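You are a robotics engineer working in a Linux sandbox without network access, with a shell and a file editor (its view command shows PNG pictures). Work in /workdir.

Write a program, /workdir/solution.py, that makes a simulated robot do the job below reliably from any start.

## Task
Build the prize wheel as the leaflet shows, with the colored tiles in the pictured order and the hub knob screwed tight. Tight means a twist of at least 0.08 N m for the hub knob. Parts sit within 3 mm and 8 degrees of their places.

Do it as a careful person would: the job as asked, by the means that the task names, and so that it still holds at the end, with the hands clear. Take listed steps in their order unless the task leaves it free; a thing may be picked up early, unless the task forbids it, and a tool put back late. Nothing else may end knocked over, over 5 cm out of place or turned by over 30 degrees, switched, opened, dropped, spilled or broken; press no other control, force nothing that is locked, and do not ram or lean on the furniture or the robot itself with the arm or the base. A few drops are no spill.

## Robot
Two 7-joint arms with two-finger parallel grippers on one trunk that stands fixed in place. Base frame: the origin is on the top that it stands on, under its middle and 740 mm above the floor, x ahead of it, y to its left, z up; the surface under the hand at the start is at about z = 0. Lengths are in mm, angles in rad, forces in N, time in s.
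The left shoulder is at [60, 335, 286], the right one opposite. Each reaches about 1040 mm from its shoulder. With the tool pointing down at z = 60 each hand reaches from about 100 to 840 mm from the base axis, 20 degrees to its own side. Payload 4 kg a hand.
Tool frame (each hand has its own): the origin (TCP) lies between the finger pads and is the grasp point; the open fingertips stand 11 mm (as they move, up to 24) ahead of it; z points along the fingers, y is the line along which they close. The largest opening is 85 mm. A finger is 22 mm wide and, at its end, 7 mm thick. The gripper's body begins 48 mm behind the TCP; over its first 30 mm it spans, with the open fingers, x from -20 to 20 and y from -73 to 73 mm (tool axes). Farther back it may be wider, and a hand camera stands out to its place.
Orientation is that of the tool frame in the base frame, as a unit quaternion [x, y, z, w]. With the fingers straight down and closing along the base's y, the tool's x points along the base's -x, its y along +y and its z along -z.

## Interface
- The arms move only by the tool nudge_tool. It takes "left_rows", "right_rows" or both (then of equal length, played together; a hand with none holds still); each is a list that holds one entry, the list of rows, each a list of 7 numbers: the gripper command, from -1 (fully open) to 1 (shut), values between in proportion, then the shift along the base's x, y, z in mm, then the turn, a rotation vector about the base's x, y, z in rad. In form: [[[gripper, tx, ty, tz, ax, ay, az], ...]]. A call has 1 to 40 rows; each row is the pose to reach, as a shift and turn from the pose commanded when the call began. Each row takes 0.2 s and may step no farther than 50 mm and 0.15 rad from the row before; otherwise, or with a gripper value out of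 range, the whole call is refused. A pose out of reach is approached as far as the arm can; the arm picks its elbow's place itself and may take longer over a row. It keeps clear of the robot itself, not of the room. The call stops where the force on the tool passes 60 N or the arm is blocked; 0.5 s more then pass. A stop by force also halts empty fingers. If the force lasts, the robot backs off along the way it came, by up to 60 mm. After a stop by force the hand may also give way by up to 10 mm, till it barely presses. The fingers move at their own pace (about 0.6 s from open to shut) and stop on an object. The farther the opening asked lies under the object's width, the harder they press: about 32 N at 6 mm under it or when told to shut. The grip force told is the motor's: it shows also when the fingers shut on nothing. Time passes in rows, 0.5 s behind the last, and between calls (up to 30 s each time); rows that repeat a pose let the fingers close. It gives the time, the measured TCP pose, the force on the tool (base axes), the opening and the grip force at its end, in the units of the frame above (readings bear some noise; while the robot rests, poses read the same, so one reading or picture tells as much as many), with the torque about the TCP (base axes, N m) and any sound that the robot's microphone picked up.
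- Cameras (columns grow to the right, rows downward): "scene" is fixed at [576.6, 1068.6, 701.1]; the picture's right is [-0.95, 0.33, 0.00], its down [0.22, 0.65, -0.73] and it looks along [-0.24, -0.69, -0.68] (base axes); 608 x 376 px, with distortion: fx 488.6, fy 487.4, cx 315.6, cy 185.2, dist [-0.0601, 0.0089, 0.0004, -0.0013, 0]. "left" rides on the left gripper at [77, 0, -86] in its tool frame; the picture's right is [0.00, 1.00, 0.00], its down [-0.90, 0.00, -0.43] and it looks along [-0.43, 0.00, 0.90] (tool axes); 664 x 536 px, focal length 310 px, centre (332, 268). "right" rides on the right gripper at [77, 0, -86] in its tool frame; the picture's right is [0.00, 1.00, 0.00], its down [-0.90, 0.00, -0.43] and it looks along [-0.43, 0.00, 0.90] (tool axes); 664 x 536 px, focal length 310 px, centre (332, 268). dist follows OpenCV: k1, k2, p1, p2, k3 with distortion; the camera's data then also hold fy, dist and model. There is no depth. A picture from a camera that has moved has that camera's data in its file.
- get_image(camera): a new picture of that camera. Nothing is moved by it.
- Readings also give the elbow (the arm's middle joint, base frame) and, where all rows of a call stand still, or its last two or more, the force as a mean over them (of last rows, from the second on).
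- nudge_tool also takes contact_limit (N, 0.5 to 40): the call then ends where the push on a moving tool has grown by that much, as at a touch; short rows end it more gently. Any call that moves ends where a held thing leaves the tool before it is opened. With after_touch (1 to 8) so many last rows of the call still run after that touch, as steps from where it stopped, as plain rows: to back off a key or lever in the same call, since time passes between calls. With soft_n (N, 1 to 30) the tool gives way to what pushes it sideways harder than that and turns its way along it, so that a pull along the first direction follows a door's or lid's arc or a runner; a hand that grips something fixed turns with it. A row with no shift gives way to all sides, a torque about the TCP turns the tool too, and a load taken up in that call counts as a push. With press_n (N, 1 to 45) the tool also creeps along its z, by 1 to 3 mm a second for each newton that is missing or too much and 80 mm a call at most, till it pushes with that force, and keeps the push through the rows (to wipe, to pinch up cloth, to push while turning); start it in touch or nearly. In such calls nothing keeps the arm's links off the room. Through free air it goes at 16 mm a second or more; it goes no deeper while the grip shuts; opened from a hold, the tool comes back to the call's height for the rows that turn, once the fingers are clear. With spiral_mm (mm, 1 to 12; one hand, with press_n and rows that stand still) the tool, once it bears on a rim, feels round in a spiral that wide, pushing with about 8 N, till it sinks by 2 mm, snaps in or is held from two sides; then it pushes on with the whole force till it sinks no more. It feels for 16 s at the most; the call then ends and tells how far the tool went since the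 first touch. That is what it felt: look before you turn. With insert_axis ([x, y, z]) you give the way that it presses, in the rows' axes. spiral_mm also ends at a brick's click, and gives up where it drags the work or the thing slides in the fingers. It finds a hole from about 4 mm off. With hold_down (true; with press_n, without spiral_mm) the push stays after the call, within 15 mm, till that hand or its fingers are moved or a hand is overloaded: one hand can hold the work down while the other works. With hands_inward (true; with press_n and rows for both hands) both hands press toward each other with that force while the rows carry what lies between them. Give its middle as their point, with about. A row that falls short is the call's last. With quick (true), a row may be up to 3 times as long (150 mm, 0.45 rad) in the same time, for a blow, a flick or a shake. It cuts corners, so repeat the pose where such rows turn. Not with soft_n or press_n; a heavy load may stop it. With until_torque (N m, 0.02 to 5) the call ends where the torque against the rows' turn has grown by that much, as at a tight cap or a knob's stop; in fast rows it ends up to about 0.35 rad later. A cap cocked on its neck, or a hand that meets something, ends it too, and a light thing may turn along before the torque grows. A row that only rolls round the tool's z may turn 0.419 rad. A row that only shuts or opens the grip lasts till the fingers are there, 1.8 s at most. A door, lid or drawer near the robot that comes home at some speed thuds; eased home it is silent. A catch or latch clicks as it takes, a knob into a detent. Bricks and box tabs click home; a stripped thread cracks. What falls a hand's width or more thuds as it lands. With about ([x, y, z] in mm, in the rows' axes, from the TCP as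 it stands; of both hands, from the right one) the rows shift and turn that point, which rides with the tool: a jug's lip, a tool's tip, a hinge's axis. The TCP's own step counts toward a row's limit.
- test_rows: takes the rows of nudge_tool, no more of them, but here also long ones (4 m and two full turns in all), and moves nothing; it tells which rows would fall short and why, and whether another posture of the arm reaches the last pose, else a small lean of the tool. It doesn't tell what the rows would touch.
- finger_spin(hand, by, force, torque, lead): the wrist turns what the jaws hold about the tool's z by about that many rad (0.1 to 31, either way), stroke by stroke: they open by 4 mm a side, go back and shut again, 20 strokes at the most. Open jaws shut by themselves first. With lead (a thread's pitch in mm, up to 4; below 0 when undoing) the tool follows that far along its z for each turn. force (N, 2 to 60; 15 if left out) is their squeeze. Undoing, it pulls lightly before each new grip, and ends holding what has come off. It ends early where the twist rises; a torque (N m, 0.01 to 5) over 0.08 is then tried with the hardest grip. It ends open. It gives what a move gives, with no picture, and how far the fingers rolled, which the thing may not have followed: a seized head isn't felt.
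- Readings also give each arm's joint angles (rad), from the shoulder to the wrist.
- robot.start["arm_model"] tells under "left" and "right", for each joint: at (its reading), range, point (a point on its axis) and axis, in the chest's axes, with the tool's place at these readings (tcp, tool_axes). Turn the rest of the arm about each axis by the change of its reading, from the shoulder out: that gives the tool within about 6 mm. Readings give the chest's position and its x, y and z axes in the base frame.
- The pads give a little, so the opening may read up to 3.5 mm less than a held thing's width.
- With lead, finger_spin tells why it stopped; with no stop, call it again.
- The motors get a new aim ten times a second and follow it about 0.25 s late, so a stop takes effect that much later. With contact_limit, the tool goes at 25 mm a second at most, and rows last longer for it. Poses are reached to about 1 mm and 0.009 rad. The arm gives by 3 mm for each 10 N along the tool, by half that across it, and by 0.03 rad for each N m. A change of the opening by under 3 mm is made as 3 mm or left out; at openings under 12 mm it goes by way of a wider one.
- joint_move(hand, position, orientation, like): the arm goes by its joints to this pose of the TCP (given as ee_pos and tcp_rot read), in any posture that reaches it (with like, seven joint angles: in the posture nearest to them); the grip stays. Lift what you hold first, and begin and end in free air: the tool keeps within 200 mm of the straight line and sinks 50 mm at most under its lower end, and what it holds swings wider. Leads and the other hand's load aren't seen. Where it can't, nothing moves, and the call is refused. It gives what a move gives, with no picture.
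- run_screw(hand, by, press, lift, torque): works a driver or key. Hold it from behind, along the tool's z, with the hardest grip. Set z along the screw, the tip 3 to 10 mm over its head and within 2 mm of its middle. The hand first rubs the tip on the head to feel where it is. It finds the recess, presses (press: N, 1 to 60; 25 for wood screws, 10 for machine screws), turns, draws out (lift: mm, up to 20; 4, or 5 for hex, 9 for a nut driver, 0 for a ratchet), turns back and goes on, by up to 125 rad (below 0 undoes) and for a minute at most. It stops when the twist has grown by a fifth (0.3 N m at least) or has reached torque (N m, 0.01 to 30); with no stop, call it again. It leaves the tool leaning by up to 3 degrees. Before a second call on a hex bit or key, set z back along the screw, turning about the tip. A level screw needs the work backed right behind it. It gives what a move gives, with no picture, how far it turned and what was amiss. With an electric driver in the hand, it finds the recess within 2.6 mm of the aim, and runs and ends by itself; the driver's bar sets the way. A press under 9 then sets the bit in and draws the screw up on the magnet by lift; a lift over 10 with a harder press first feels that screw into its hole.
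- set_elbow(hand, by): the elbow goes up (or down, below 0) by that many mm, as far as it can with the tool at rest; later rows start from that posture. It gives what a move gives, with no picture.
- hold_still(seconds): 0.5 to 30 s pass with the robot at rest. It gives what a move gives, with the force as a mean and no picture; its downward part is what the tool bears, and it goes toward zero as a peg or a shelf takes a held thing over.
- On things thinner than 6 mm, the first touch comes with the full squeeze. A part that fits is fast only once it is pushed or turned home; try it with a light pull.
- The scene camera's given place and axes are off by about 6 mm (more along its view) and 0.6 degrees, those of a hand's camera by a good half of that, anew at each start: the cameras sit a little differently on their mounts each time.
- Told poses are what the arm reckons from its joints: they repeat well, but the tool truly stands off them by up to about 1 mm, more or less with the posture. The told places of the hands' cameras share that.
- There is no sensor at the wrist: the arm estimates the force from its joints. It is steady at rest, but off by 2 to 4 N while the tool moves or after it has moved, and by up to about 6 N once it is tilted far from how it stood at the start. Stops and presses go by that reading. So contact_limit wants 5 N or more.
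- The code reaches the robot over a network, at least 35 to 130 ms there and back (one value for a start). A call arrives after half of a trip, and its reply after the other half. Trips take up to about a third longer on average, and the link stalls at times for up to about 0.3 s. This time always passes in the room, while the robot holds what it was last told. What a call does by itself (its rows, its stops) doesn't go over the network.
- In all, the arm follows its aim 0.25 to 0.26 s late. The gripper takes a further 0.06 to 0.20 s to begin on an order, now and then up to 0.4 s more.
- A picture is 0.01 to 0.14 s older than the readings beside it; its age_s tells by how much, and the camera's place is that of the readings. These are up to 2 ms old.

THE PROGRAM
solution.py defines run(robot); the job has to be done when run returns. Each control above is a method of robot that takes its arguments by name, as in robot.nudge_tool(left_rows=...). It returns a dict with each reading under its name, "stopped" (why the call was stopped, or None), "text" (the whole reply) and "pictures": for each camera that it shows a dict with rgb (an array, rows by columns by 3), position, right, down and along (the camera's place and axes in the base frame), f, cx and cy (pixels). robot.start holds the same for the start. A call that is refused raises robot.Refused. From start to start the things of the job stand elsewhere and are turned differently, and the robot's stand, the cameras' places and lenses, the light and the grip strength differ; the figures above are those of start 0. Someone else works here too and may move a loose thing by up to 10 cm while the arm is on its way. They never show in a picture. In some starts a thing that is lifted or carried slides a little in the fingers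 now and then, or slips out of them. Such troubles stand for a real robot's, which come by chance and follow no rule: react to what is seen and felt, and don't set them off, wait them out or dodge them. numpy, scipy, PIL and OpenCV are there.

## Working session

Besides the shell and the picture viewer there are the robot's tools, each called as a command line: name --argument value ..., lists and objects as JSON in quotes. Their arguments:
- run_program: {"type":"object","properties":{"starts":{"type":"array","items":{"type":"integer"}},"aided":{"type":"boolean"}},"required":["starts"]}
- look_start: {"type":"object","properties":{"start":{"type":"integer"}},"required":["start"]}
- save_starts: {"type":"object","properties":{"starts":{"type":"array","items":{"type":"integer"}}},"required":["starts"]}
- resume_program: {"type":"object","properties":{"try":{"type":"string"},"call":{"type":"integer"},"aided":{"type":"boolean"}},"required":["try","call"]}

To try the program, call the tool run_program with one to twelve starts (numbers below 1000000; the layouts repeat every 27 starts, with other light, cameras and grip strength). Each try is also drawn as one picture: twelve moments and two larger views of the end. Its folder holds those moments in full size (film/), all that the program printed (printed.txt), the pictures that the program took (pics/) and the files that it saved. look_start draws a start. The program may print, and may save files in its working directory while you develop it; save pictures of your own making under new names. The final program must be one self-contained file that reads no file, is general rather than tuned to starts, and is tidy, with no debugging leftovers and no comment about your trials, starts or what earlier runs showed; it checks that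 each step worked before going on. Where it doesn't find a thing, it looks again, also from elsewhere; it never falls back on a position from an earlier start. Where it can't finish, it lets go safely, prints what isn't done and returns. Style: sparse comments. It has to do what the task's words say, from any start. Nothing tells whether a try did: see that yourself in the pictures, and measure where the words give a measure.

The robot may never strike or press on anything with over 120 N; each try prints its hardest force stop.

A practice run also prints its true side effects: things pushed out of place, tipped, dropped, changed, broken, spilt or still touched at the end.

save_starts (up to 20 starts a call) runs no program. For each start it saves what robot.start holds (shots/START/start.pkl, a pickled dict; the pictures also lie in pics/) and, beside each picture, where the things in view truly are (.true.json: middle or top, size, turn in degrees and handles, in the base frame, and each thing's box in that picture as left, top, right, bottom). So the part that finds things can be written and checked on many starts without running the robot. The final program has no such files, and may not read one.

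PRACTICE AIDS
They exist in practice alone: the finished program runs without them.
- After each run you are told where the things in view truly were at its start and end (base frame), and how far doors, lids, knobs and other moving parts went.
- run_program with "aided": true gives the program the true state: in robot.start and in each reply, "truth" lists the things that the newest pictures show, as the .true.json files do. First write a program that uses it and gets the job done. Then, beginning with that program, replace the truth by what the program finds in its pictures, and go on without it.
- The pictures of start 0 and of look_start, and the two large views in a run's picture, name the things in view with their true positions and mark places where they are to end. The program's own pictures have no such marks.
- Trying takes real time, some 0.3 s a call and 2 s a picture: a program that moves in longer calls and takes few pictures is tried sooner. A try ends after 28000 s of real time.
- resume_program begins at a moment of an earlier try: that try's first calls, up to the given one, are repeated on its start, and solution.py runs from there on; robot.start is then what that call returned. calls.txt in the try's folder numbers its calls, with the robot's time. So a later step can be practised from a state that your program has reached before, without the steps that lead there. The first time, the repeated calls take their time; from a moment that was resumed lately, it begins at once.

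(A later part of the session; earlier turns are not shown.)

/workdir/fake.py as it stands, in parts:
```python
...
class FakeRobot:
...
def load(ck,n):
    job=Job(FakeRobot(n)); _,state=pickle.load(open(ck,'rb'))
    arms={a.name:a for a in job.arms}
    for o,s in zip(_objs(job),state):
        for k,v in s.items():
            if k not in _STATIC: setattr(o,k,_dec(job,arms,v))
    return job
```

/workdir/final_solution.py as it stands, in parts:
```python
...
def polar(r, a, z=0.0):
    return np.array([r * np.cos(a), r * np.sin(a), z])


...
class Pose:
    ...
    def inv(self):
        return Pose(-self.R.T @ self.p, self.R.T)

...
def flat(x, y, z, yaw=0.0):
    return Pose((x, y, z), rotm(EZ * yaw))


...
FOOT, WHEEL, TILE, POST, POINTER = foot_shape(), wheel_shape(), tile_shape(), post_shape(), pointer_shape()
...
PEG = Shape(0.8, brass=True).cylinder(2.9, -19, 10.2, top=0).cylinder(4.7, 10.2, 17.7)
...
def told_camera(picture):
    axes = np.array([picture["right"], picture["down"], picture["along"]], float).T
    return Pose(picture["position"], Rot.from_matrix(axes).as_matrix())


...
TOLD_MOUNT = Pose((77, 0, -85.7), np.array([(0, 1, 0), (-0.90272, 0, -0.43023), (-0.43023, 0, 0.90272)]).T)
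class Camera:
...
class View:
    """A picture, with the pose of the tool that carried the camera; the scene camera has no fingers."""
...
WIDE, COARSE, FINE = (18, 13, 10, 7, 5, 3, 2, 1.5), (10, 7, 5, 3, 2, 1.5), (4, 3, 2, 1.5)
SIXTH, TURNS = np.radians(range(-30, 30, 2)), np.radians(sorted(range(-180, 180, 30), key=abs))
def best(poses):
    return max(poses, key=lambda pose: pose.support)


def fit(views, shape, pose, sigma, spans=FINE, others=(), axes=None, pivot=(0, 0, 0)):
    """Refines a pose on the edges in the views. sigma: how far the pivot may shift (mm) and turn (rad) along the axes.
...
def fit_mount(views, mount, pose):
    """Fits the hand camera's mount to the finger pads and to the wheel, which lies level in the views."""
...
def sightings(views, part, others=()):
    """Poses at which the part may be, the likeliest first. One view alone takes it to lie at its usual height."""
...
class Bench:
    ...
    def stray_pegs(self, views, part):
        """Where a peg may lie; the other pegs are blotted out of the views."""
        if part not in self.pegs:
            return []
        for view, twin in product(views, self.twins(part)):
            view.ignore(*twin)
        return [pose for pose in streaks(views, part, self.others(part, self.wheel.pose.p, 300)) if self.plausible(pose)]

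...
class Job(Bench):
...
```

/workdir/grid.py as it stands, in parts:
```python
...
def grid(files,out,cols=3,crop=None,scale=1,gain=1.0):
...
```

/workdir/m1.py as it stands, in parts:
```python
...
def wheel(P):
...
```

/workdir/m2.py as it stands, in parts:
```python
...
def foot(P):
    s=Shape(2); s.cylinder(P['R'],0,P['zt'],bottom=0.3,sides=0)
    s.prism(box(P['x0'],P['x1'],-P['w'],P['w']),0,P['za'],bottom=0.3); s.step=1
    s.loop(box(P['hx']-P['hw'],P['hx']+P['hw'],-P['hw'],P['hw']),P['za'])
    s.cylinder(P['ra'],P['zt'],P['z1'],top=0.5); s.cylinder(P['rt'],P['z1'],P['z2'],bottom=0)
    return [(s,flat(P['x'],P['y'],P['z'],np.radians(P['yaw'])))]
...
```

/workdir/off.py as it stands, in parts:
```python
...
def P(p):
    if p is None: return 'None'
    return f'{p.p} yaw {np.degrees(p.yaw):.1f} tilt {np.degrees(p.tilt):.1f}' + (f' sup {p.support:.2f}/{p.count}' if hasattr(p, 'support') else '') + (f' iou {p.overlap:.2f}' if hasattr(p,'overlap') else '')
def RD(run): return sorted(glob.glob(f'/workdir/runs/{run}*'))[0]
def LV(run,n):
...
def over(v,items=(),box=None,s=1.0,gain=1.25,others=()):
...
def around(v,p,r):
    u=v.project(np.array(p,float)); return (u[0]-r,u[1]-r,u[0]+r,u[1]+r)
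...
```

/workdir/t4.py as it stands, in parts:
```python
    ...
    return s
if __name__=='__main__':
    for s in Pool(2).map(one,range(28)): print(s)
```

```bash
cd /workdir && cat runs/061_start190/pics/012_right.json; ls runs/061_start190/pics | wc -l; ls runs/061_start200/pics | wc -l; cat grid.py; cat fake.py; cat mont.py; ls runs/061_start190/pics | grep png | tr '\n' ' ' | tail -c 1200; echo; grep -c . runs/061_start190/calls.txt; awk '{print $4}' runs/061_start190/calls.txt | sort | uniq -c; tail -n 400 runs/061_start190/calls.txt | awk '{printf "%s:%s%s ", $1,$2,substr($4,1,1)}' | head -c 5000
```

```text
{"position": [537.0, -537.9, 220.6], "right": [-0.7599, 0.6501, 0.003], "down": [0.5869, 0.6841, 0.4331], "along": [0.2795, 0.3309, -0.9013], "f": 310.0, "cx": 332.0, "cy": 268.0, "age_s": 0.023}388
646
import cv2,numpy as np,sys
def grid(files,out,cols=3,crop=None,scale=1,gain=1.0):
    ims=[]
    for f in files:
        im=cv2.imread(f) if isinstance(f,str) else f
        if crop: im=im[crop[1]:crop[3],crop[0]:crop[2]]
        if gain!=1: im=(255*(im/255.)**(1/gain)).astype(np.uint8)
        if scale!=1: im=cv2.resize(im,None,fx=scale,fy=scale,interpolation=cv2.INTER_CUBIC if scale>1 else cv2.INTER_AREA)
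        im=im.copy()
        if isinstance(f,str): cv2.putText(im,f.split('/')[-1][:-4],(3,16),0,0.55,(255,255,0),1)
        ims.append(im)
    h=max(i.shape[0] for i in ims); w=max(i.shape[1] for i in ims)
    ims=[np.pad(i,((0,h-i.shape[0]),(0,w-i.shape[1]),(0,0))) for i in ims]
    while len(ims)%cols: ims.append(np.zeros_like(ims[0]))
    cv2.imwrite(out,np.vstack([np.hstack(ims[i:i+cols]) for i in range(0,len(ims),cols)]))
def zoom(f,box,s,gain=1.3):
    im=(cv2.imread(f) if isinstance(f,str) else f)[box[1]:box[3],box[0]:box[2]]
    im=cv2.resize(im,None,fx=s,fy=s,interpolation=cv2.INTER_CUBIC)
    im=(255*(im/255.)**(1/gain)).astype(np.uint8)
    for x in range((box[0]//20+1)*20,box[2],20):
        X=int((x-box[0]+.5)*s); cv2.line(im,(X,0),(X,8),(0,0,255)); cv2.putText(im,str(x),(X-12,20),0,0.4,(0,0,255))
    for y in range((box[1]//20+1)*20,box[3],20):
        Y=int((y-box[1]+.5)*s); cv2.line(im,(0,Y),(8,Y),(0,0,255)); cv2.putText(im,str(y),(9,Y+4),0,0.4,(0,0,255))
    return im
from off import *
def note(*a): pass
class FakeRobot:
    class Refused(Exception): pass
    def __init__(s,n): s.start=pickle.load(open(f'/workdir/shots/{n}/start.pkl','rb'))
    def test_rows(s,**k): return {'text':'every row is in reach'}
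_src=open('/workdir/dev/dbg.py').read()
exec(_src[_src.index('_SKIP = object()'):_src.index('def checkpoint')])
def load(ck,n):
    job=Job(FakeRobot(n)); _,state=pickle.load(open(ck,'rb'))
    arms={a.name:a for a in job.arms}
    for o,s in zip(_objs(job),state):
        for k,v in s.items():
            if k not in _STATIC: setattr(o,k,_dec(job,arms,v))
    return job
import pickle,numpy as np,cv2,sys
def load(s): return pickle.load(open(f'shots/{s}/start.pkl','rb'))
for k in range(3):
    ims=[]
    for s in range(9*k,9*k+9):
        im=load(s)['pictures']['scene']['rgb'][:,:,::-1].copy()
        im=cv2.resize(im,(608,376))
        cv2.putText(im,str(s),(5,25),0,0.9,(0,0,255),2)
        ims.append(im)
    cv2.imwrite(f'v/m{k}.png',np.vstack([np.hstack(ims[i*3:i*3+3]) for i in range(3)]))
for s in range(27):
    d=load(s)
    p=d['pictures']
    print(s,p['scene']['rgb'].shape,p['scene']['position'],p['scene']['f'],p['left']['rgb'].shape,p['left']['f'],p['right']['f'],d['left_ee_pos'],d['right_ee_pos'],d['chest position'], 'dist' in p['left'])
right.png 369_right.png 374_right.png 378_right.png 380_right.png 383_right.png 385_right.png 388_right.png 396_right.png 399_right.png 403_right.png 405_right.png 409_right.png 411_right.png 412_scene.png 416_right.png 418_right.png 422_right.png 427_right.png 430_right.png 434_right.png 436_right.png 437_scene.png 441_right.png 443_right.png 447_right.png 449_right.png 453_right.png 455_right.png 494_right.png 496_right.png 499_right.png 501_right.png 504_right.png 511_right.png 513_right.png 517_right.png 519_right.png 524_right.png 526_right.png 527_scene.png 531_right.png 533_right.png 537_right.png 539_right.png 543_right.png 545_right.png 583_right.png 585_right.png 589_right.png 591_right.png 594_right.png 601_right.png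 603_right.png 607_right.png 609_right.png 613_right.png 615_right.png 616_scene.png 620_right.png 622_right.png 626_right.png 628_right.png 632_right.png 634_right.png 672_right.png 674_right.png 677_right.png 679_right.png 683_right.png 690_right.png 692_right.png 696_right.png 698_right.png 702_right.png 704_right.png 705_scene.png 709_right.png 711_right.png 715_right.png 717_right.png 755_right.png 757_right.png 760_right.png 762_right.png 765_right.png 
725
    191 get_image
    296 nudge_tool
    238 test_rows
326:483.6g 327:485.1n 328:485.3t 329:489.1n 330:489.2g 331:490.7n 332:490.9g 333:492.4n 334:495.4n 335:497.0n 336:497.1g 337:499.4n 338:501.2n 339:502.8n 340:502.9g 341:504.2n 342:504.3g 343:505.8t 344:508.2n 345:508.3g 346:509.4n 347:509.5g 348:511.8n 349:513.2n 350:513.3g 351:514.8n 352:515.0t 353:517.9n 354:518.9n 355:519.0t 356:519.1t 357:520.8n 358:520.9g 359:522.7n 360:522.8g 361:523.5t 362:523.6t 363:525.0n 364:525.1g 365:526.8n 366:526.9g 367:532.5t 368:532.6t 369:536.0n 370:536.2g 371:537.8n 372:537.9g 373:542.0g 374:543.9t 375:544.0t 376:545.0n 377:545.1g 378:546.9n 379:547.1g 380:559.0t 381:564.5n 382:566.7n 383:566.8g 384:567.9n 385:568.0t 386:568.1t 387:570.0n 388:570.0g 389:571.7n 390:571.8g 391:579.1t 392:579.2t 393:582.6n 394:582.7g 395:584.4n 396:584.5g 397:591.8g 398:594.1t 399:594.2t 400:595.4n 401:595.5g 402:597.3n 403:597.4g 404:604.0t 405:604.1t 406:605.7n 407:605.9g 408:607.5n 409:607.6g 410:613.2t 411:613.3t 412:616.5n 413:616.6g 414:618.2n 415:618.3g 416:619.5t 417:619.7t 418:619.8t 419:619.9t 420:620.0t 421:620.1t 422:620.3t 423:620.4t 424:620.5t 425:620.6t 426:620.7t 427:620.8t 428:621.0t 429:621.1t 430:621.2t 431:621.3t 432:621.4t 433:621.5t 434:621.7t 435:621.8t 436:621.9t 437:622.0t 438:622.1t 439:622.2t 440:622.4t 441:622.5t 442:622.6t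 443:622.7t 444:622.8t 445:622.9t 446:623.0t 447:623.2t 448:623.3t 449:624.3n 450:624.4t 451:624.5t 452:627.2n 453:627.3g 454:628.9n 455:629.0g 456:629.9t 457:631.5n 458:631.6g 459:632.9n 460:633.0g 461:635.8n 462:637.2n 463:637.3g 464:641.9n 465:643.5n 466:645.5n 467:645.6t 468:645.7t 469:647.0n 470:647.1g 471:648.7n 472:648.8g 473:649.5t 474:649.6t 475:651.2n 476:651.3g 477:653.1n 478:653.2g 479:660.1t 480:660.2t 481:663.6n 482:663.7g 483:665.5n 484:665.6g 485:667.5g 486:669.7t 487:669.8t 488:671.6n 489:671.7g 490:673.4n 491:673.5g 492:678.1t 493:678.2t 494:679.4n 495:679.5g 496:681.1n 497:681.4g 498:686.7t 499:686.8t 500:689.4n 501:689.5g 502:691.3n 503:691.4g 504:691.8t 505:692.0t 506:692.1t 507:692.2t 508:692.3t 509:692.4t 510:692.5t 511:692.7t 512:692.8t 513:692.9t 514:693.0t 515:693.1t 516:693.2t 517:693.3t 518:693.5t 519:693.6t 520:693.7t 521:693.8t 522:693.9t 523:694.1t 524:694.2t 525:694.3t 526:694.4t 527:694.5t 528:694.6t 529:694.8t 530:694.9t 531:695.0t 532:695.1t 533:695.2t 534:695.3t 535:695.4t 536:695.5t 537:696.5n 538:696.7t 539:696.8t 540:699.8n 541:699.9g 542:701.5n 543:701.6g 544:702.4t 545:704.2n 546:704.3g 547:705.6n 548:705.7g 549:708.5n 550:709.7n 551:709.8g 552:714.3n 553:715.9n 554:718.0n 555:718.1t 556:718.2t 557:719.6n 558:719.7g 559:721.5n 560:721.6g 561:722.2t 562:722.4t 563:723.8n 564:723.9g 565:725.5n 566:725.6g 567:732.7t 568:732.8t 569:736.4n 570:736.5g 571:738.3n 572:738.4g 573:742.8g 574:744.8t 575:744.9t 576:746.3n 577:746.5g 578:748.1n 579:748.2g 580:752.2t 581:752.3t 582:753.7n 583:753.8g 584:755.4n 585:755.5g 586:760.4t 587:760.6t 588:763.7n 589:763.8g 590:765.5n 591:765.6g 592:766.7t 593:766.8t 594:766.9t 595:767.0t 596:767.1t 597:767.3t 598:767.4t 599:767.5t 600:767.6t 601:767.7t 602:767.9t 603:768.0t 604:768.1t 605:768.2t 606:768.3t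 607:768.5t 608:768.6t 609:768.7t 610:768.8t 611:768.9t 612:769.0t 613:769.2t 614:769.3t 615:769.4t 616:769.5t 617:769.6t 618:769.7t 619:769.9t 620:770.0t 621:770.1t 622:770.2t 623:770.3t 624:770.4t 625:771.4n 626:771.6t 627:771.7t 628:774.4n 629:774.5g 630:776.1n 631:776.2g 632:777.0t 633:778.8n 634:778.9g 635:780.1n 636:780.2g 637:782.9n 638:784.3n 639:784.4g 640:788.9n 641:790.7n 642:792.8n 643:792.9t 644:793.0t 645:794.2n 646:794.3g 647:796.0n 648:796.1g 649:796.6t 650:796.8t 651:798.4n 652:798.5g 653:800.1n 654:800.2g 655:806.2t 656:806.3t 657:809.7n 658:809.8g 659:811.5n 660:811.6g 661:812.9g 662:814.8t 663:814.9t 664:816.7n 665:816.8g 666:818.6n 667:818.7g 668:823.2t 669:823.3t 670:826.1n 671:826.2g 672:828.0n 673:828.2g 674:828.7t 675:828.8t 676:829.0t 677:829.1t 678:829.2t 679:829.3t 680:829.4t 681:829.5t 682:829.7t 683:829.8t 684:829.9t 685:830.0t 686:830.1t 687:830.2t 688:830.5t 689:830.6t 690:830.7t 691:830.8t 692:830.9t 693:831.0t 694:831.1t 695:831.3t 696:831.4t 697:831.5t 698:831.6t 699:831.7t 700:831.8t 701:831.9t 702:832.0t 703:832.2t 704:832.3t 705:832.4t 706:832.5t 707:833.5n 708:833.6t 709:833.8t 710:836.6n 711:836.7g 712:838.5n 713:838.6g 714:839.3t 715:840.5n 716:840.6g 717:841.9n 718:842.0g 719:844.8n 720:846.2n 721:846.3g 722:850.8n 723:852.4n 724:854.4n 725:856.6n 
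```

```bash
cd /workdir && cat > cs.py <<'E'
import sys,glob,json
from grid import *
def pics(run):
    d=sorted(glob.glob(f'/workdir/runs/{run}*'))[0]
    fs=sorted(glob.glob(d+'/pics/*.png'),key=lambda f:int(f.split('/')[-1].split('_')[0]))[3:]
    ts=[(int(l.split()[0]),float(l.split()[1])) for l in open(d+'/calls.txt') if 'get_image' in l]
    return [(f,c,t) for f,(c,t) in zip(fs,ts)]
def sheet(run,t0,t1,step=1,cols=6,s=0.36,out='v/a.png'):
    ims=[]
    for f,c,t in [p for p in pics(run) if t0<=p[2]<=t1][::step]:
        im=cv2.resize(cv2.imread(f),(int(664*s),int(536*s)),interpolation=cv2.INTER_AREA)
        cv2.putText(im,f'{f.split("/")[-1][:3]} c{c} {t:.0f}s',(3,13),0,0.45,(255,255,0),1); ims.append(im)
    grid(ims,out,cols); print(len(ims))
if __name__=='__main__':
    a=sys.argv; sheet(a[1],float(a[2]),float(a[3]),int(a[4]) if len(a)>4 else 1,out=a[5] if len(a)>5 else 'v/a.png')
E
python3 cs.py 061_start190 495 635 1 v/a.png; python3 cs.py 061_start200 100 1591 7 v/b.png
python3 - <<'E'
from cs import *
for f,c,t in pics('061_start190'):
    if 500<t<635: print(f[-13:],c,t,json.load(open(f[:-3]+'json'))['position'])
E
```

```text
31
45
378_right.png 340 502.9 [457.5, -425.1, 210.7]
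380_right.png 342 504.3 [470.0, -376.1, 215.8]
383_right.png 345 508.3 [735.7, -363.7, 209.0]
385_right.png 347 509.5 [735.1, -363.6, 175.1]
388_right.png 350 513.3 [735.4, -363.2, 142.0]
396_right.png 358 520.9 [466.3, -396.8, 220.8]
399_right.png 360 522.8 [494.4, -269.8, 220.5]
403_right.png 364 525.1 [572.2, -335.3, 220.6]
405_right.png 366 526.9 [542.9, -462.4, 220.9]
409_right.png 370 536.2 [556.1, -310.4, 220.7]
411_right.png 372 537.9 [428.8, -282.3, 220.6]
412_scene.png 373 542.0 [732.5, -192.1, 1021.0]
416_right.png 377 545.1 [400.7, -280.5, 221.7]
418_right.png 379 547.1 [528.6, -308.3, 220.2]
422_right.png 383 566.8 [350.4, -505.5, 185.8]
427_right.png 388 570.0 [359.7, -408.6, 220.0]
430_right.png 390 571.8 [448.5, -503.4, 220.4]
434_right.png 394 582.7 [509.6, -413.7, 221.4]
436_right.png 396 584.5 [414.5, -502.0, 220.9]
437_scene.png 397 591.8 [732.5, -192.1, 1021.0]
441_right.png 401 595.5 [451.0, -463.6, 220.4]
443_right.png 403 597.4 [546.0, -374.7, 220.6]
447_right.png 407 605.9 [506.1, -259.3, 220.6]
449_right.png 409 607.6 [411.4, -349.1, 220.5]
453_right.png 413 616.6 [821.8, -389.7, 220.8]
455_right.png 415 618.3 [784.0, -514.8, 221.0]
494_right.png 453 627.3 [459.5, -401.2, 220.9]
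496_right.png 455 629.0 [498.3, -276.5, 220.6]
499_right.png 458 631.6 [463.1, -369.6, 209.4]
501_right.png 460 633.0 [463.6, -369.5, 177.5]
```

View /workdir/v/a.png

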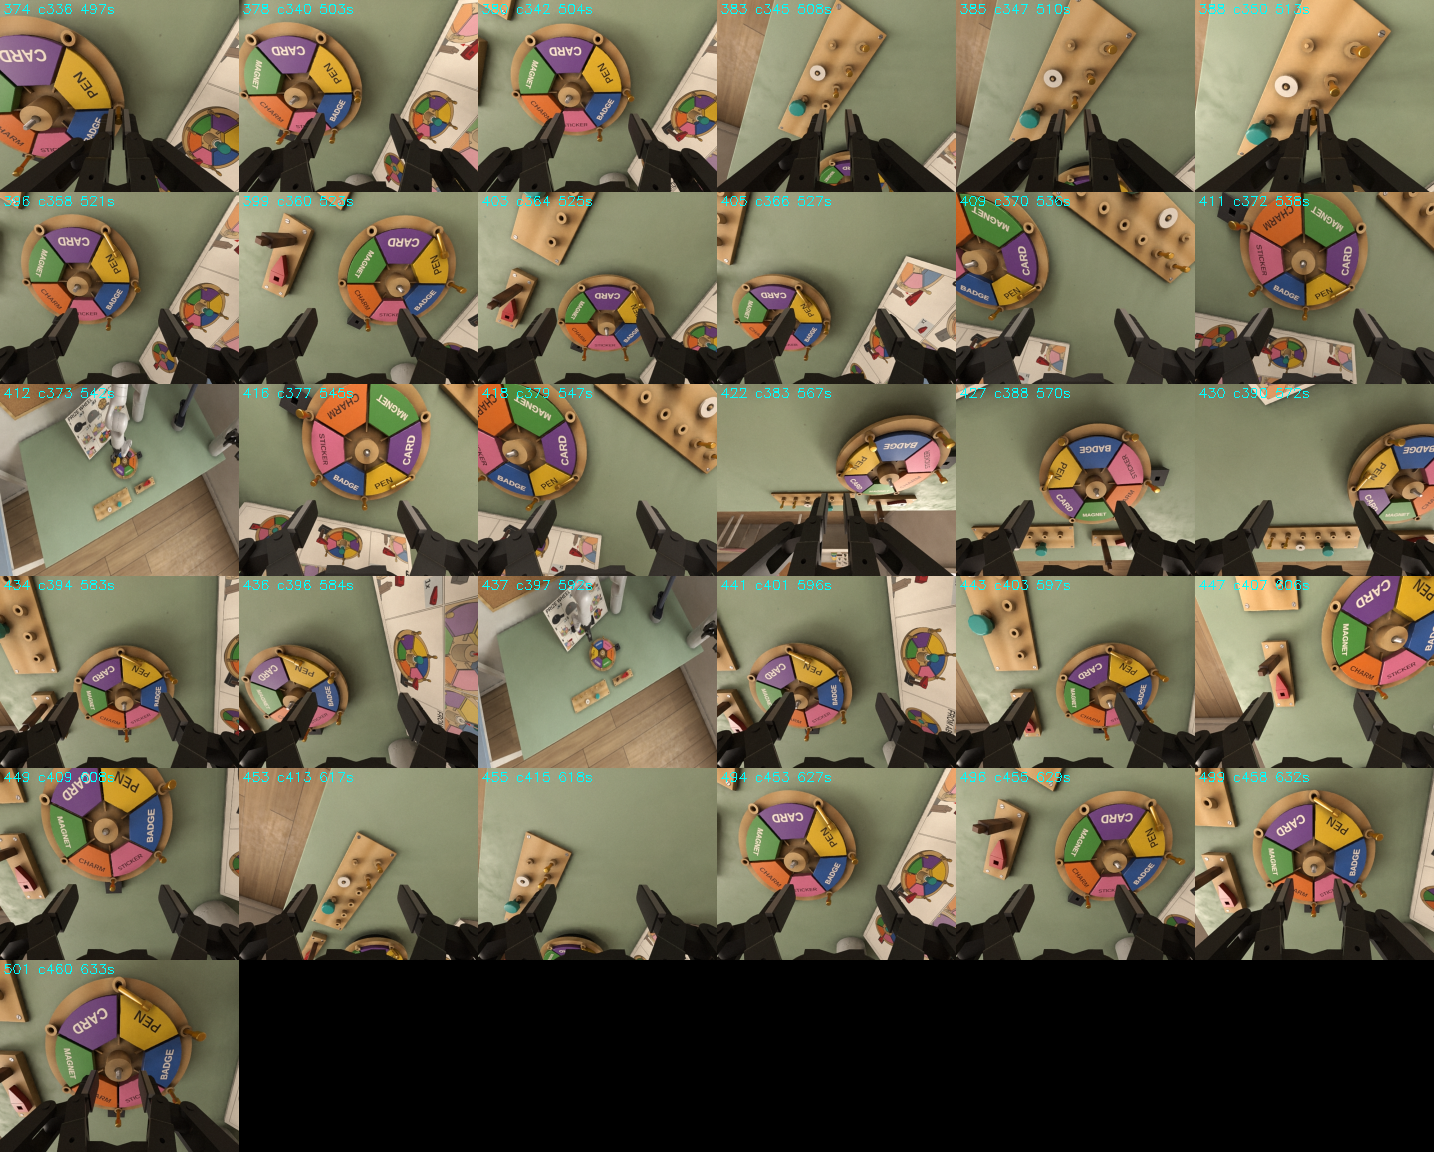

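View /workdir/v/b.png

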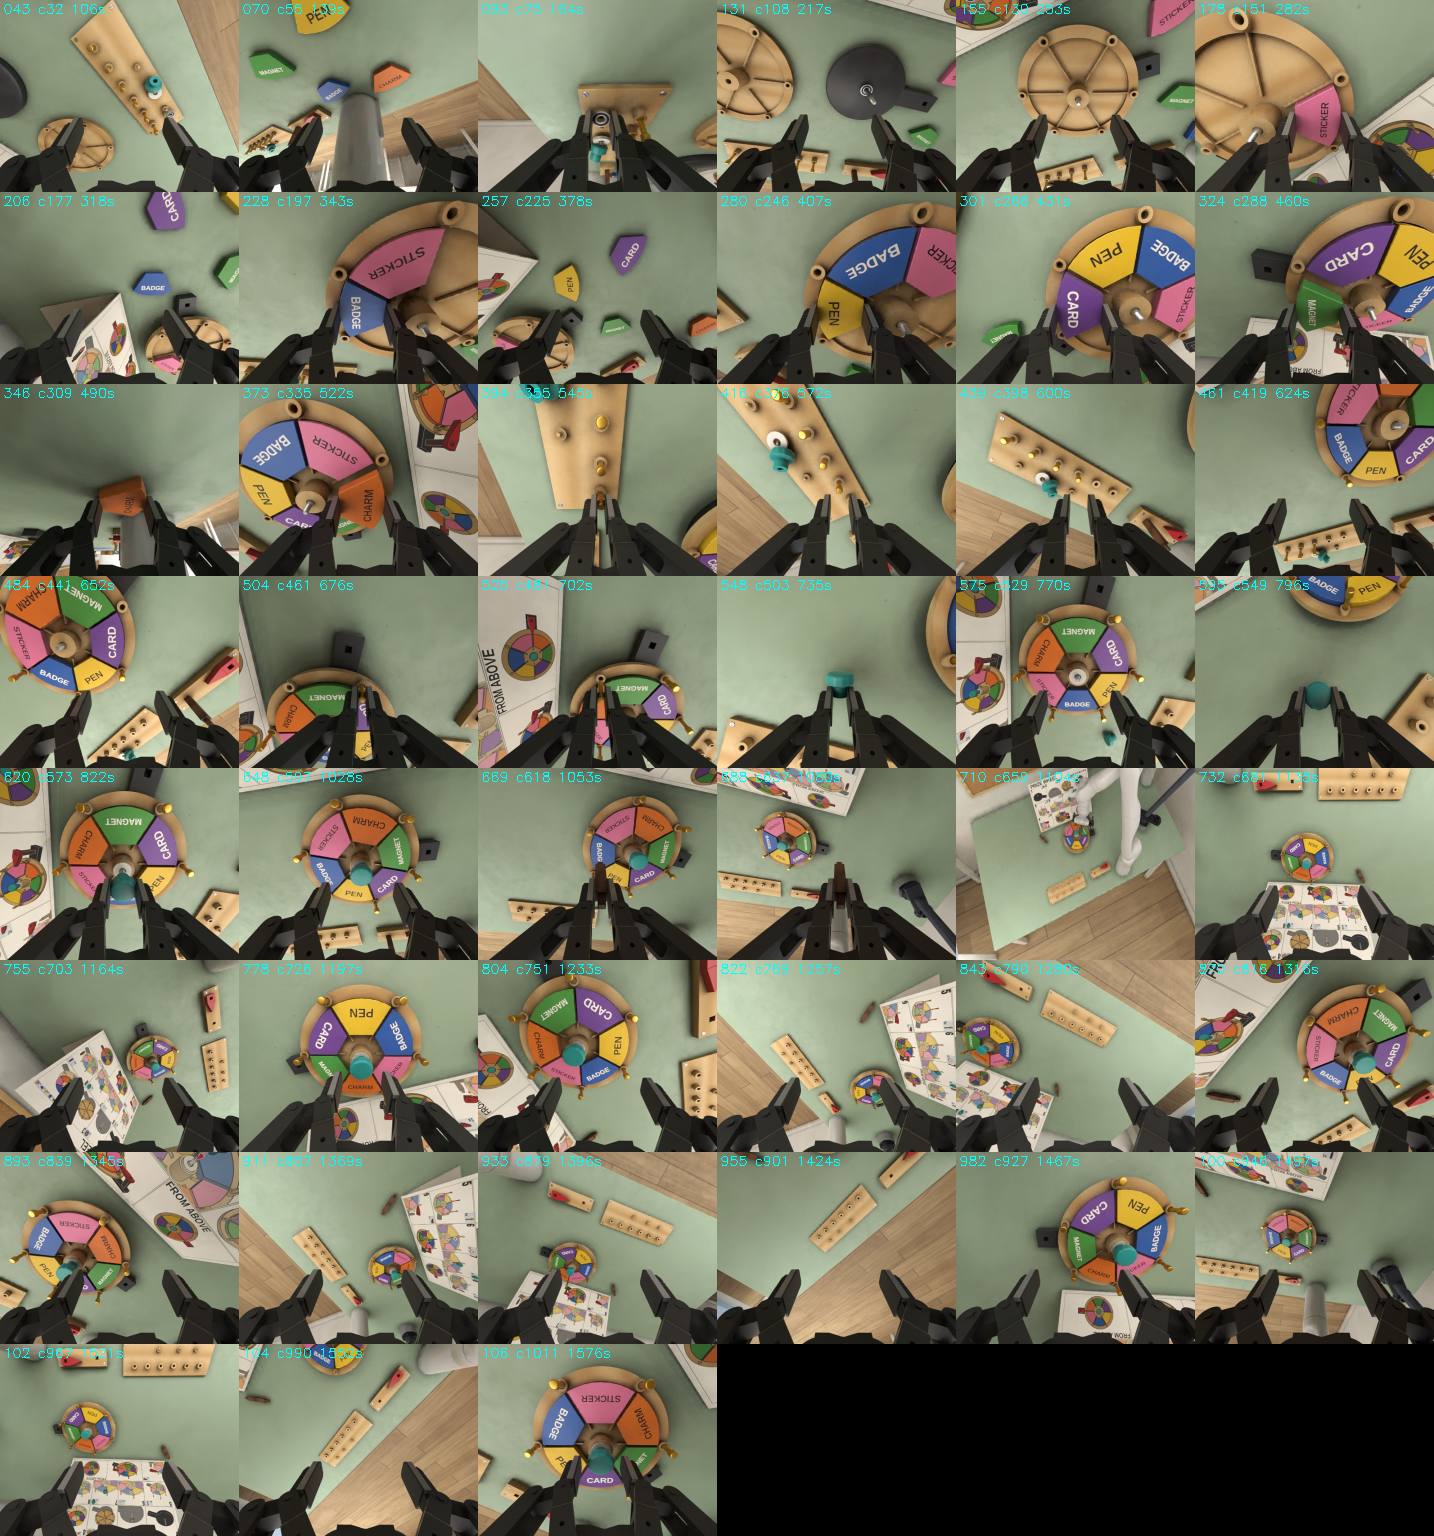

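```bash
cd /workdir && python3 cs.py 061_start200 1020 1112 1 v/a.png; python3 cs.py 061_start200 570 700 2 v/b.png; python3 - <<'E'
from cs import *
for f,c,t in pics('061_start200'):
    if 1020<t<1112: print(f[-13:],c,t,json.load(open(f[:-3]+'json'))['position'])
E
sed -n '395,450p' runs/061_start200/calls.txt | awk '{printf "%s:%s%s ", $1,$2,substr($4,1,1)}'
```

```text
24
18
/648_left.png 597 1027.6 [482.0, 226.9, 214.9]
/650_left.png 599 1029.0 [523.3, 255.6, 214.3]
/653_left.png 602 1033.6 [294.8, 499.0, 203.7]
/655_left.png 604 1034.8 [292.1, 500.3, 185.9]
/658_left.png 607 1038.6 [292.7, 500.4, 155.0]
/662_left.png 611 1045.5 [602.4, 160.2, 184.0]
/667_left.png 616 1050.8 [456.4, 193.0, 257.6]
/669_left.png 618 1053.0 [537.0, 294.6, 257.3]
/673_left.png 622 1058.8 [565.4, 272.1, 257.4]
/675_left.png 624 1060.9 [484.3, 169.7, 258.5]
/679_left.png 628 1067.0 [562.2, 290.1, 257.5]
/681_left.png 630 1069.1 [460.9, 370.3, 257.8]
682_scene.png 631 1071.5 [178.9, 875.9, 1320.1]
/685_left.png 634 1076.0 [472.7, 392.2, 430.3]
/688_left.png 637 1079.9 [423.3, 85.9, 430.8]
/695_left.png 644 1088.5 [498.6, 368.7, 221.1]
/697_left.png 646 1090.4 [524.1, 241.8, 220.0]
/701_left.png 650 1092.3 [552.9, 220.4, 220.0]
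/703_left.png 652 1094.0 [527.1, 349.0, 221.1]
/707_left.png 656 1100.2 [512.9, 357.9, 220.8]
/709_left.png 658 1102.0 [384.1, 332.8, 221.5]
710_scene.png 659 1104.3 [178.9, 875.9, 1320.1]
/713_left.png 662 1109.3 [472.6, 392.4, 431.2]
/716_left.png 665 1111.8 [421.8, 85.9, 430.7]
395:595.9g 396:597.2t 397:599.9n 398:600.0g 399:601.0n 400:601.1g 401:603.4n 402:604.9n 403:605.0g 404:606.4n 405:606.6t 406:609.9n 407:610.0g 408:611.4n 409:611.5g 410:612.9n 411:615.9n 412:617.6n 413:617.8g 414:619.6n 415:621.4n 416:622.8n 417:622.9g 418:624.1n 419:624.2g 420:625.5t 421:627.5n 422:627.6g 423:628.7n 424:628.8g 425:631.1n 426:632.5n 427:632.6g 428:634.1n 429:634.3t 430:637.9n 431:638.0g 432:639.5n 433:639.6g 434:641.1n 435:644.1n 436:645.7n 437:645.8g 438:648.0n 439:649.8n 440:651.5n 441:651.6g 442:652.8n 443:652.9g 444:654.3t 445:656.7n 446:656.8g 447:657.9n 448:658.0g 449:660.3n 450:661.7n 
```

View /workdir/v/a.png

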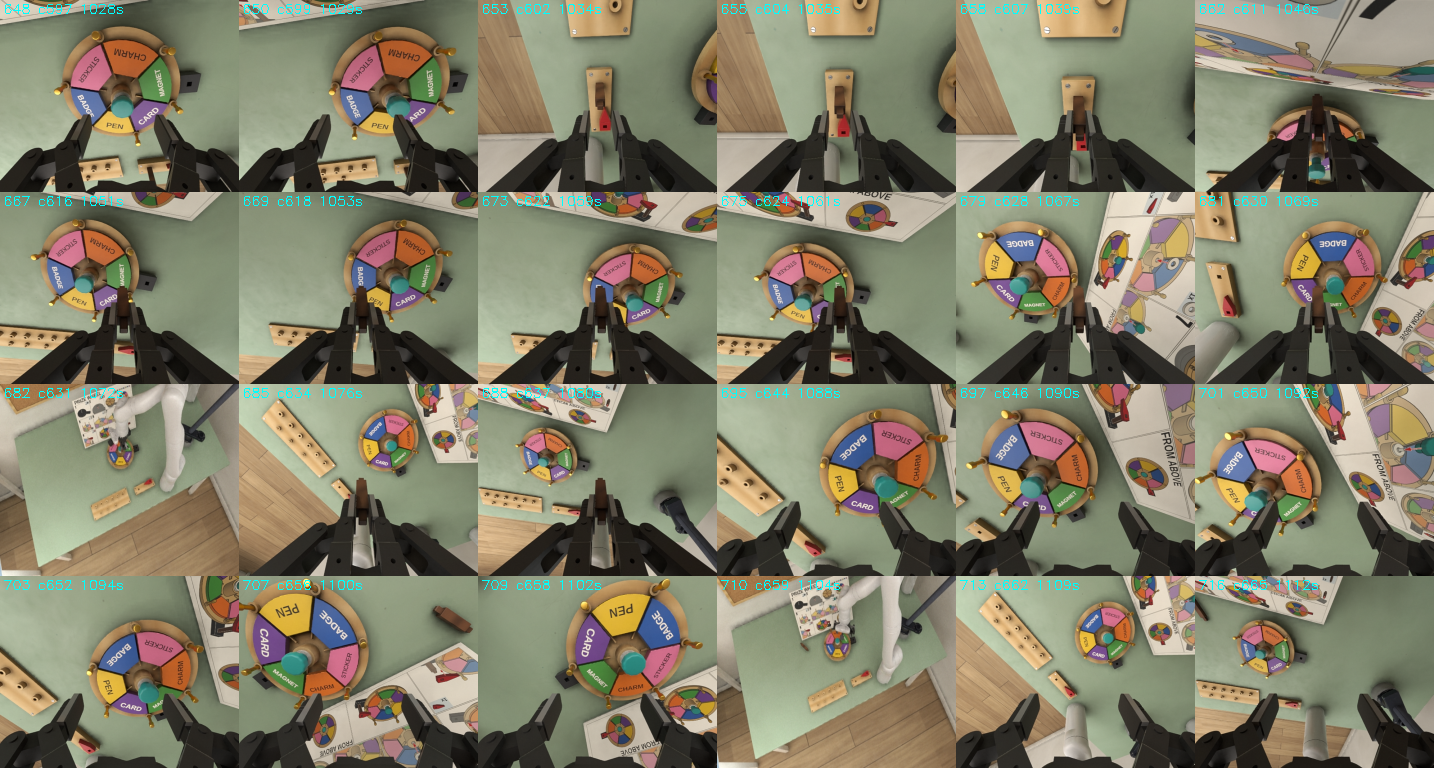

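View /workdir/v/b.png

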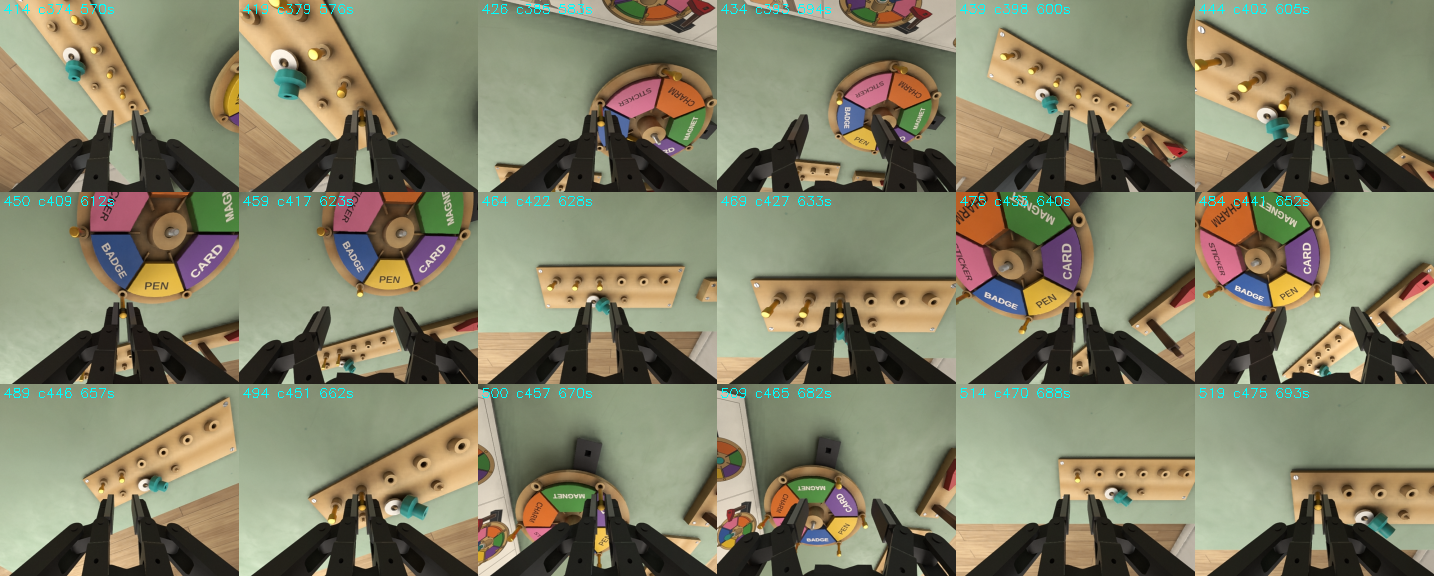

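```bash
cd /workdir && python3 cs.py 061_start200 125 256 1 v/a.png; python3 - <<'E'
from cs import *
for f,c,t in pics('061_start200'):
    if 125<t<256: print(f[-13:],c,t,json.load(open(f[:-3]+'json'))['position'])
E
cat dev/g_job.py | grep -n "note(" ; cat dev/f_find.py | grep -n "note("; cat sub.py
```

```text
27
/057_left.png 43 127.2 [236.2, 355.9, 220.8]
/061_left.png 47 132.2 [246.5, 123.2, 220.5]
/064_left.png 49 133.9 [328.3, 21.3, 220.7]
/068_left.png 53 137.6 [218.4, 121.5, 189.3]
/070_left.png 55 139.4 [89.4, 102.6, 190.0]
/075_left.png 59 143.5 [95.5, 38.6, 220.4]
/077_left.png 61 145.4 [224.7, 57.7, 219.8]
/082_left.png 65 149.5 [319.5, 269.9, 220.6]
/084_left.png 67 151.3 [448.8, 288.5, 220.9]
/088_left.png 70 158.2 [517.1, 753.1, 176.8]
/090_left.png 72 159.6 [516.3, 752.6, 118.7]
/093_left.png 75 163.5 [517.8, 752.0, 86.8]
/098_left.png 79 169.8 [499.2, 245.3, 201.0]
/100_left.png 81 172.9 [485.0, 231.2, 191.5]
/105_left.png 85 181.2 [498.9, 245.1, 169.7]
/109_left.png 89 186.7 [499.6, 245.6, 211.1]
/111_left.png 91 188.0 [528.8, 287.0, 214.3]
/129_left.png 106 215.9 [498.7, 245.4, 213.8]
/131_left.png 108 217.2 [528.1, 286.6, 214.7]
/134_left.png 111 222.5 [645.4, 419.7, 208.7]
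/136_left.png 113 224.2 [644.5, 418.8, 154.1]
/140_left.png 116 228.3 [644.5, 419.2, 122.2]
/144_left.png 120 233.4 [465.4, 218.5, 210.9]
/146_left.png 122 235.4 [464.4, 219.0, 200.7]
/151_left.png 126 246.8 [464.9, 218.2, 147.0]
/155_left.png 130 253.0 [464.2, 218.2, 211.2]
/157_left.png 132 254.3 [510.9, 236.8, 214.2]
289:        note("confirm", part, pose, newest.support)
335:                note("calibrated", mount)
418:                note("plan", part, cost, grip.tool, grip.width)
496:        note("taken", part, pose, (arm.held * grip.tool).p)
526:        note("held", part, same.support, pose.support, held.p - arm.held.p, np.degrees(rotv(held.R @ arm.held.R.T)), np.degrees(rotv((view.tool.inv() * same).R @ arm.held.R.T)))
631:            note("touch", part, arm.pose.p - tool.p, arm.read("ft_force"))
635:                    note("press", part, force, arm.pose.p - tool.p, arm.read("ft_force"))
640:            note("in", part, seen, off)
679:            note("tamp", part, force, arm.pose.p - tool.p, arm.read("ft_force"))
717:        note("inspect", part, pose.support, colour_share(views, part.shape, pose, part.colours[0]), pose.p - seat.p, np.degrees(angle(pose, seat)))
def sub(f,a,b):
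    s=open(f).read(); assert a in s,(f,a); open(f,'w').write(s.replace(a,b))
```

View /workdir/v/a.png

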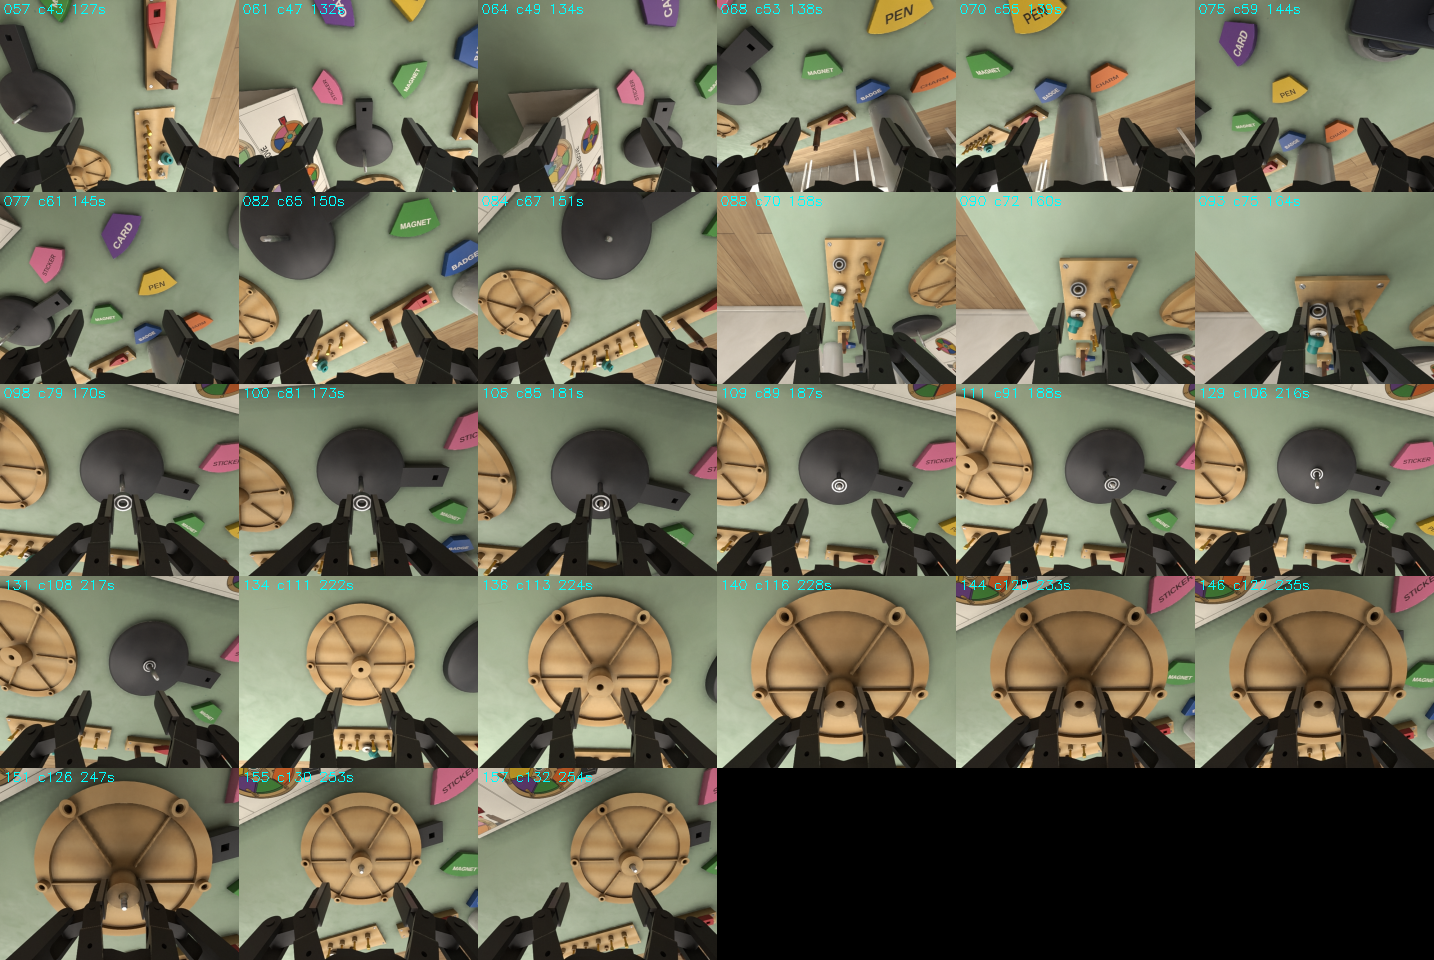

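```bash
cd /workdir && cat > pv.py <<'E'
from off import *
import json
def pic(run,n):
    f=glob.glob(f'{RD(run)}/pics/{n:03d}_*.png')[0]
    p=json.load(open(f[:-3]+'json')); p['rgb']=cv2.imread(f)[:,:,::-1].copy(); return p
def PV(run,n,cam,gap=85.3):
    p=pic(run,n); v=View(p,cam,told_camera(p)*TOLD_MOUNT.inv(),gap); v.n=n; return v
def calib(run,ns,guess):
    fn=f'{RD(run)}/mount.pkl'; cam=Camera(TOLD_MOUNT)
    views=[PV(run,n,cam) for n in ns]
    for v in views: v.labels
    if not os.path.exists(fn):
        w=best(fit(views[-1:],WHEEL,flat(*guess,0,a),[5,5,.1,0,0,.2],COARSE) for a in SIXTH[::3]); mount=TOLD_MOUNT
        for _ in range(2):
            mount=best(fit_mount(views,mount*Pose(s),w) for s in [(0,0,0),*product((-3,3),(-3,3),(-6,0,6))])
        print('mount',P(mount)); pickle.dump((mount.p,mount.R),open(fn,'wb'))
    cam.mount=Pose(*pickle.load(open(fn,'rb'))); return cam
E
ls runs/061_start200/pics | grep png | sort -n | head -9 | tr '\n' ' '
cat > t12.py <<'E'
from pv import *
from fake import FakeRobot
R='061_start190'
cam=calib(R,(7,9,12),(595,-481))
job=Job(FakeRobot(1))
job.foot.pose=flat(407,-317,0,np.radians(135))
vs=[PV(R,n,cam) for n in (396,399)]
w=best(fit(vs,WHEEL,flat(407,-317,25,np.radians(135)+a),[5,5,1,0.01,0.01,.2],COARSE) for a in (-.1,0,.1)); print(P(w))
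job.wheel.pose=w; job.wheel.done=True
for t in job.tiles: t.pose=w*t.seat; t.done=True
for p in job.pegs[:3]: p.pose=w*p.seat; p.done=p.sure=True
job.ground=[np.array(g,float) for g in [(382,-292),(595,-481),(206,-226),(361,-45),(130,-130),(718,-399),(511,-160)]]
peg=job.pegs[3]; ims=[]
for pair in [(396,399),(409,411),(416,418),(427,430),(434,436),(441,443),(494,496)]:
    vs=[PV(R,n,cam) for n in pair]
    a=job.stray_pegs(vs,peg); b=sightings(vs,peg)
    print(pair,[P(p) for p in a],[P(p) for p in b[:2]])
    for v in vs:
        box=around(v,w(polar(80,2.9,18)),50)
        ims.append(over(v,[(PEG,p) for p in a[:1]],box,2.3))
grid(ims,'v/a.png',6)
pickle.dump((w.p,w.R),open('v/w190.pkl','wb'))
E
python3 t12.py
```

```text
000_left.png 000_right.png 000_scene.png 005_left.png 007_left.png 010_left.png 011_scene.png 012_scene.png 016_left.png Traceback (most recent call last):
  File "/workdir/t12.py", line 4, in <module>
    cam=calib(R,(7,9,12),(595,-481))
  File "/workdir/pv.py", line 16, in calib
    print('mount',P(mount)); pickle.dump((mount.p,mount.R),open(fn,'wb'))
                  ~^^^^^^^
  File "/workdir/off.py", line 10, in P
    return f'{p.p} yaw {np.degrees(p.yaw):.1f} tilt {np.degrees(p.tilt):.1f}' + (f' sup {p.support:.2f}/{p.count}' if hasattr(p, 'support') else '') + (f' iou {p.overlap:.2f}' if hasattr(p,'overlap') else '')
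                                                                                                         ^^^^^^^
AttributeError: 'Pose' object has no attribute 'count'
```

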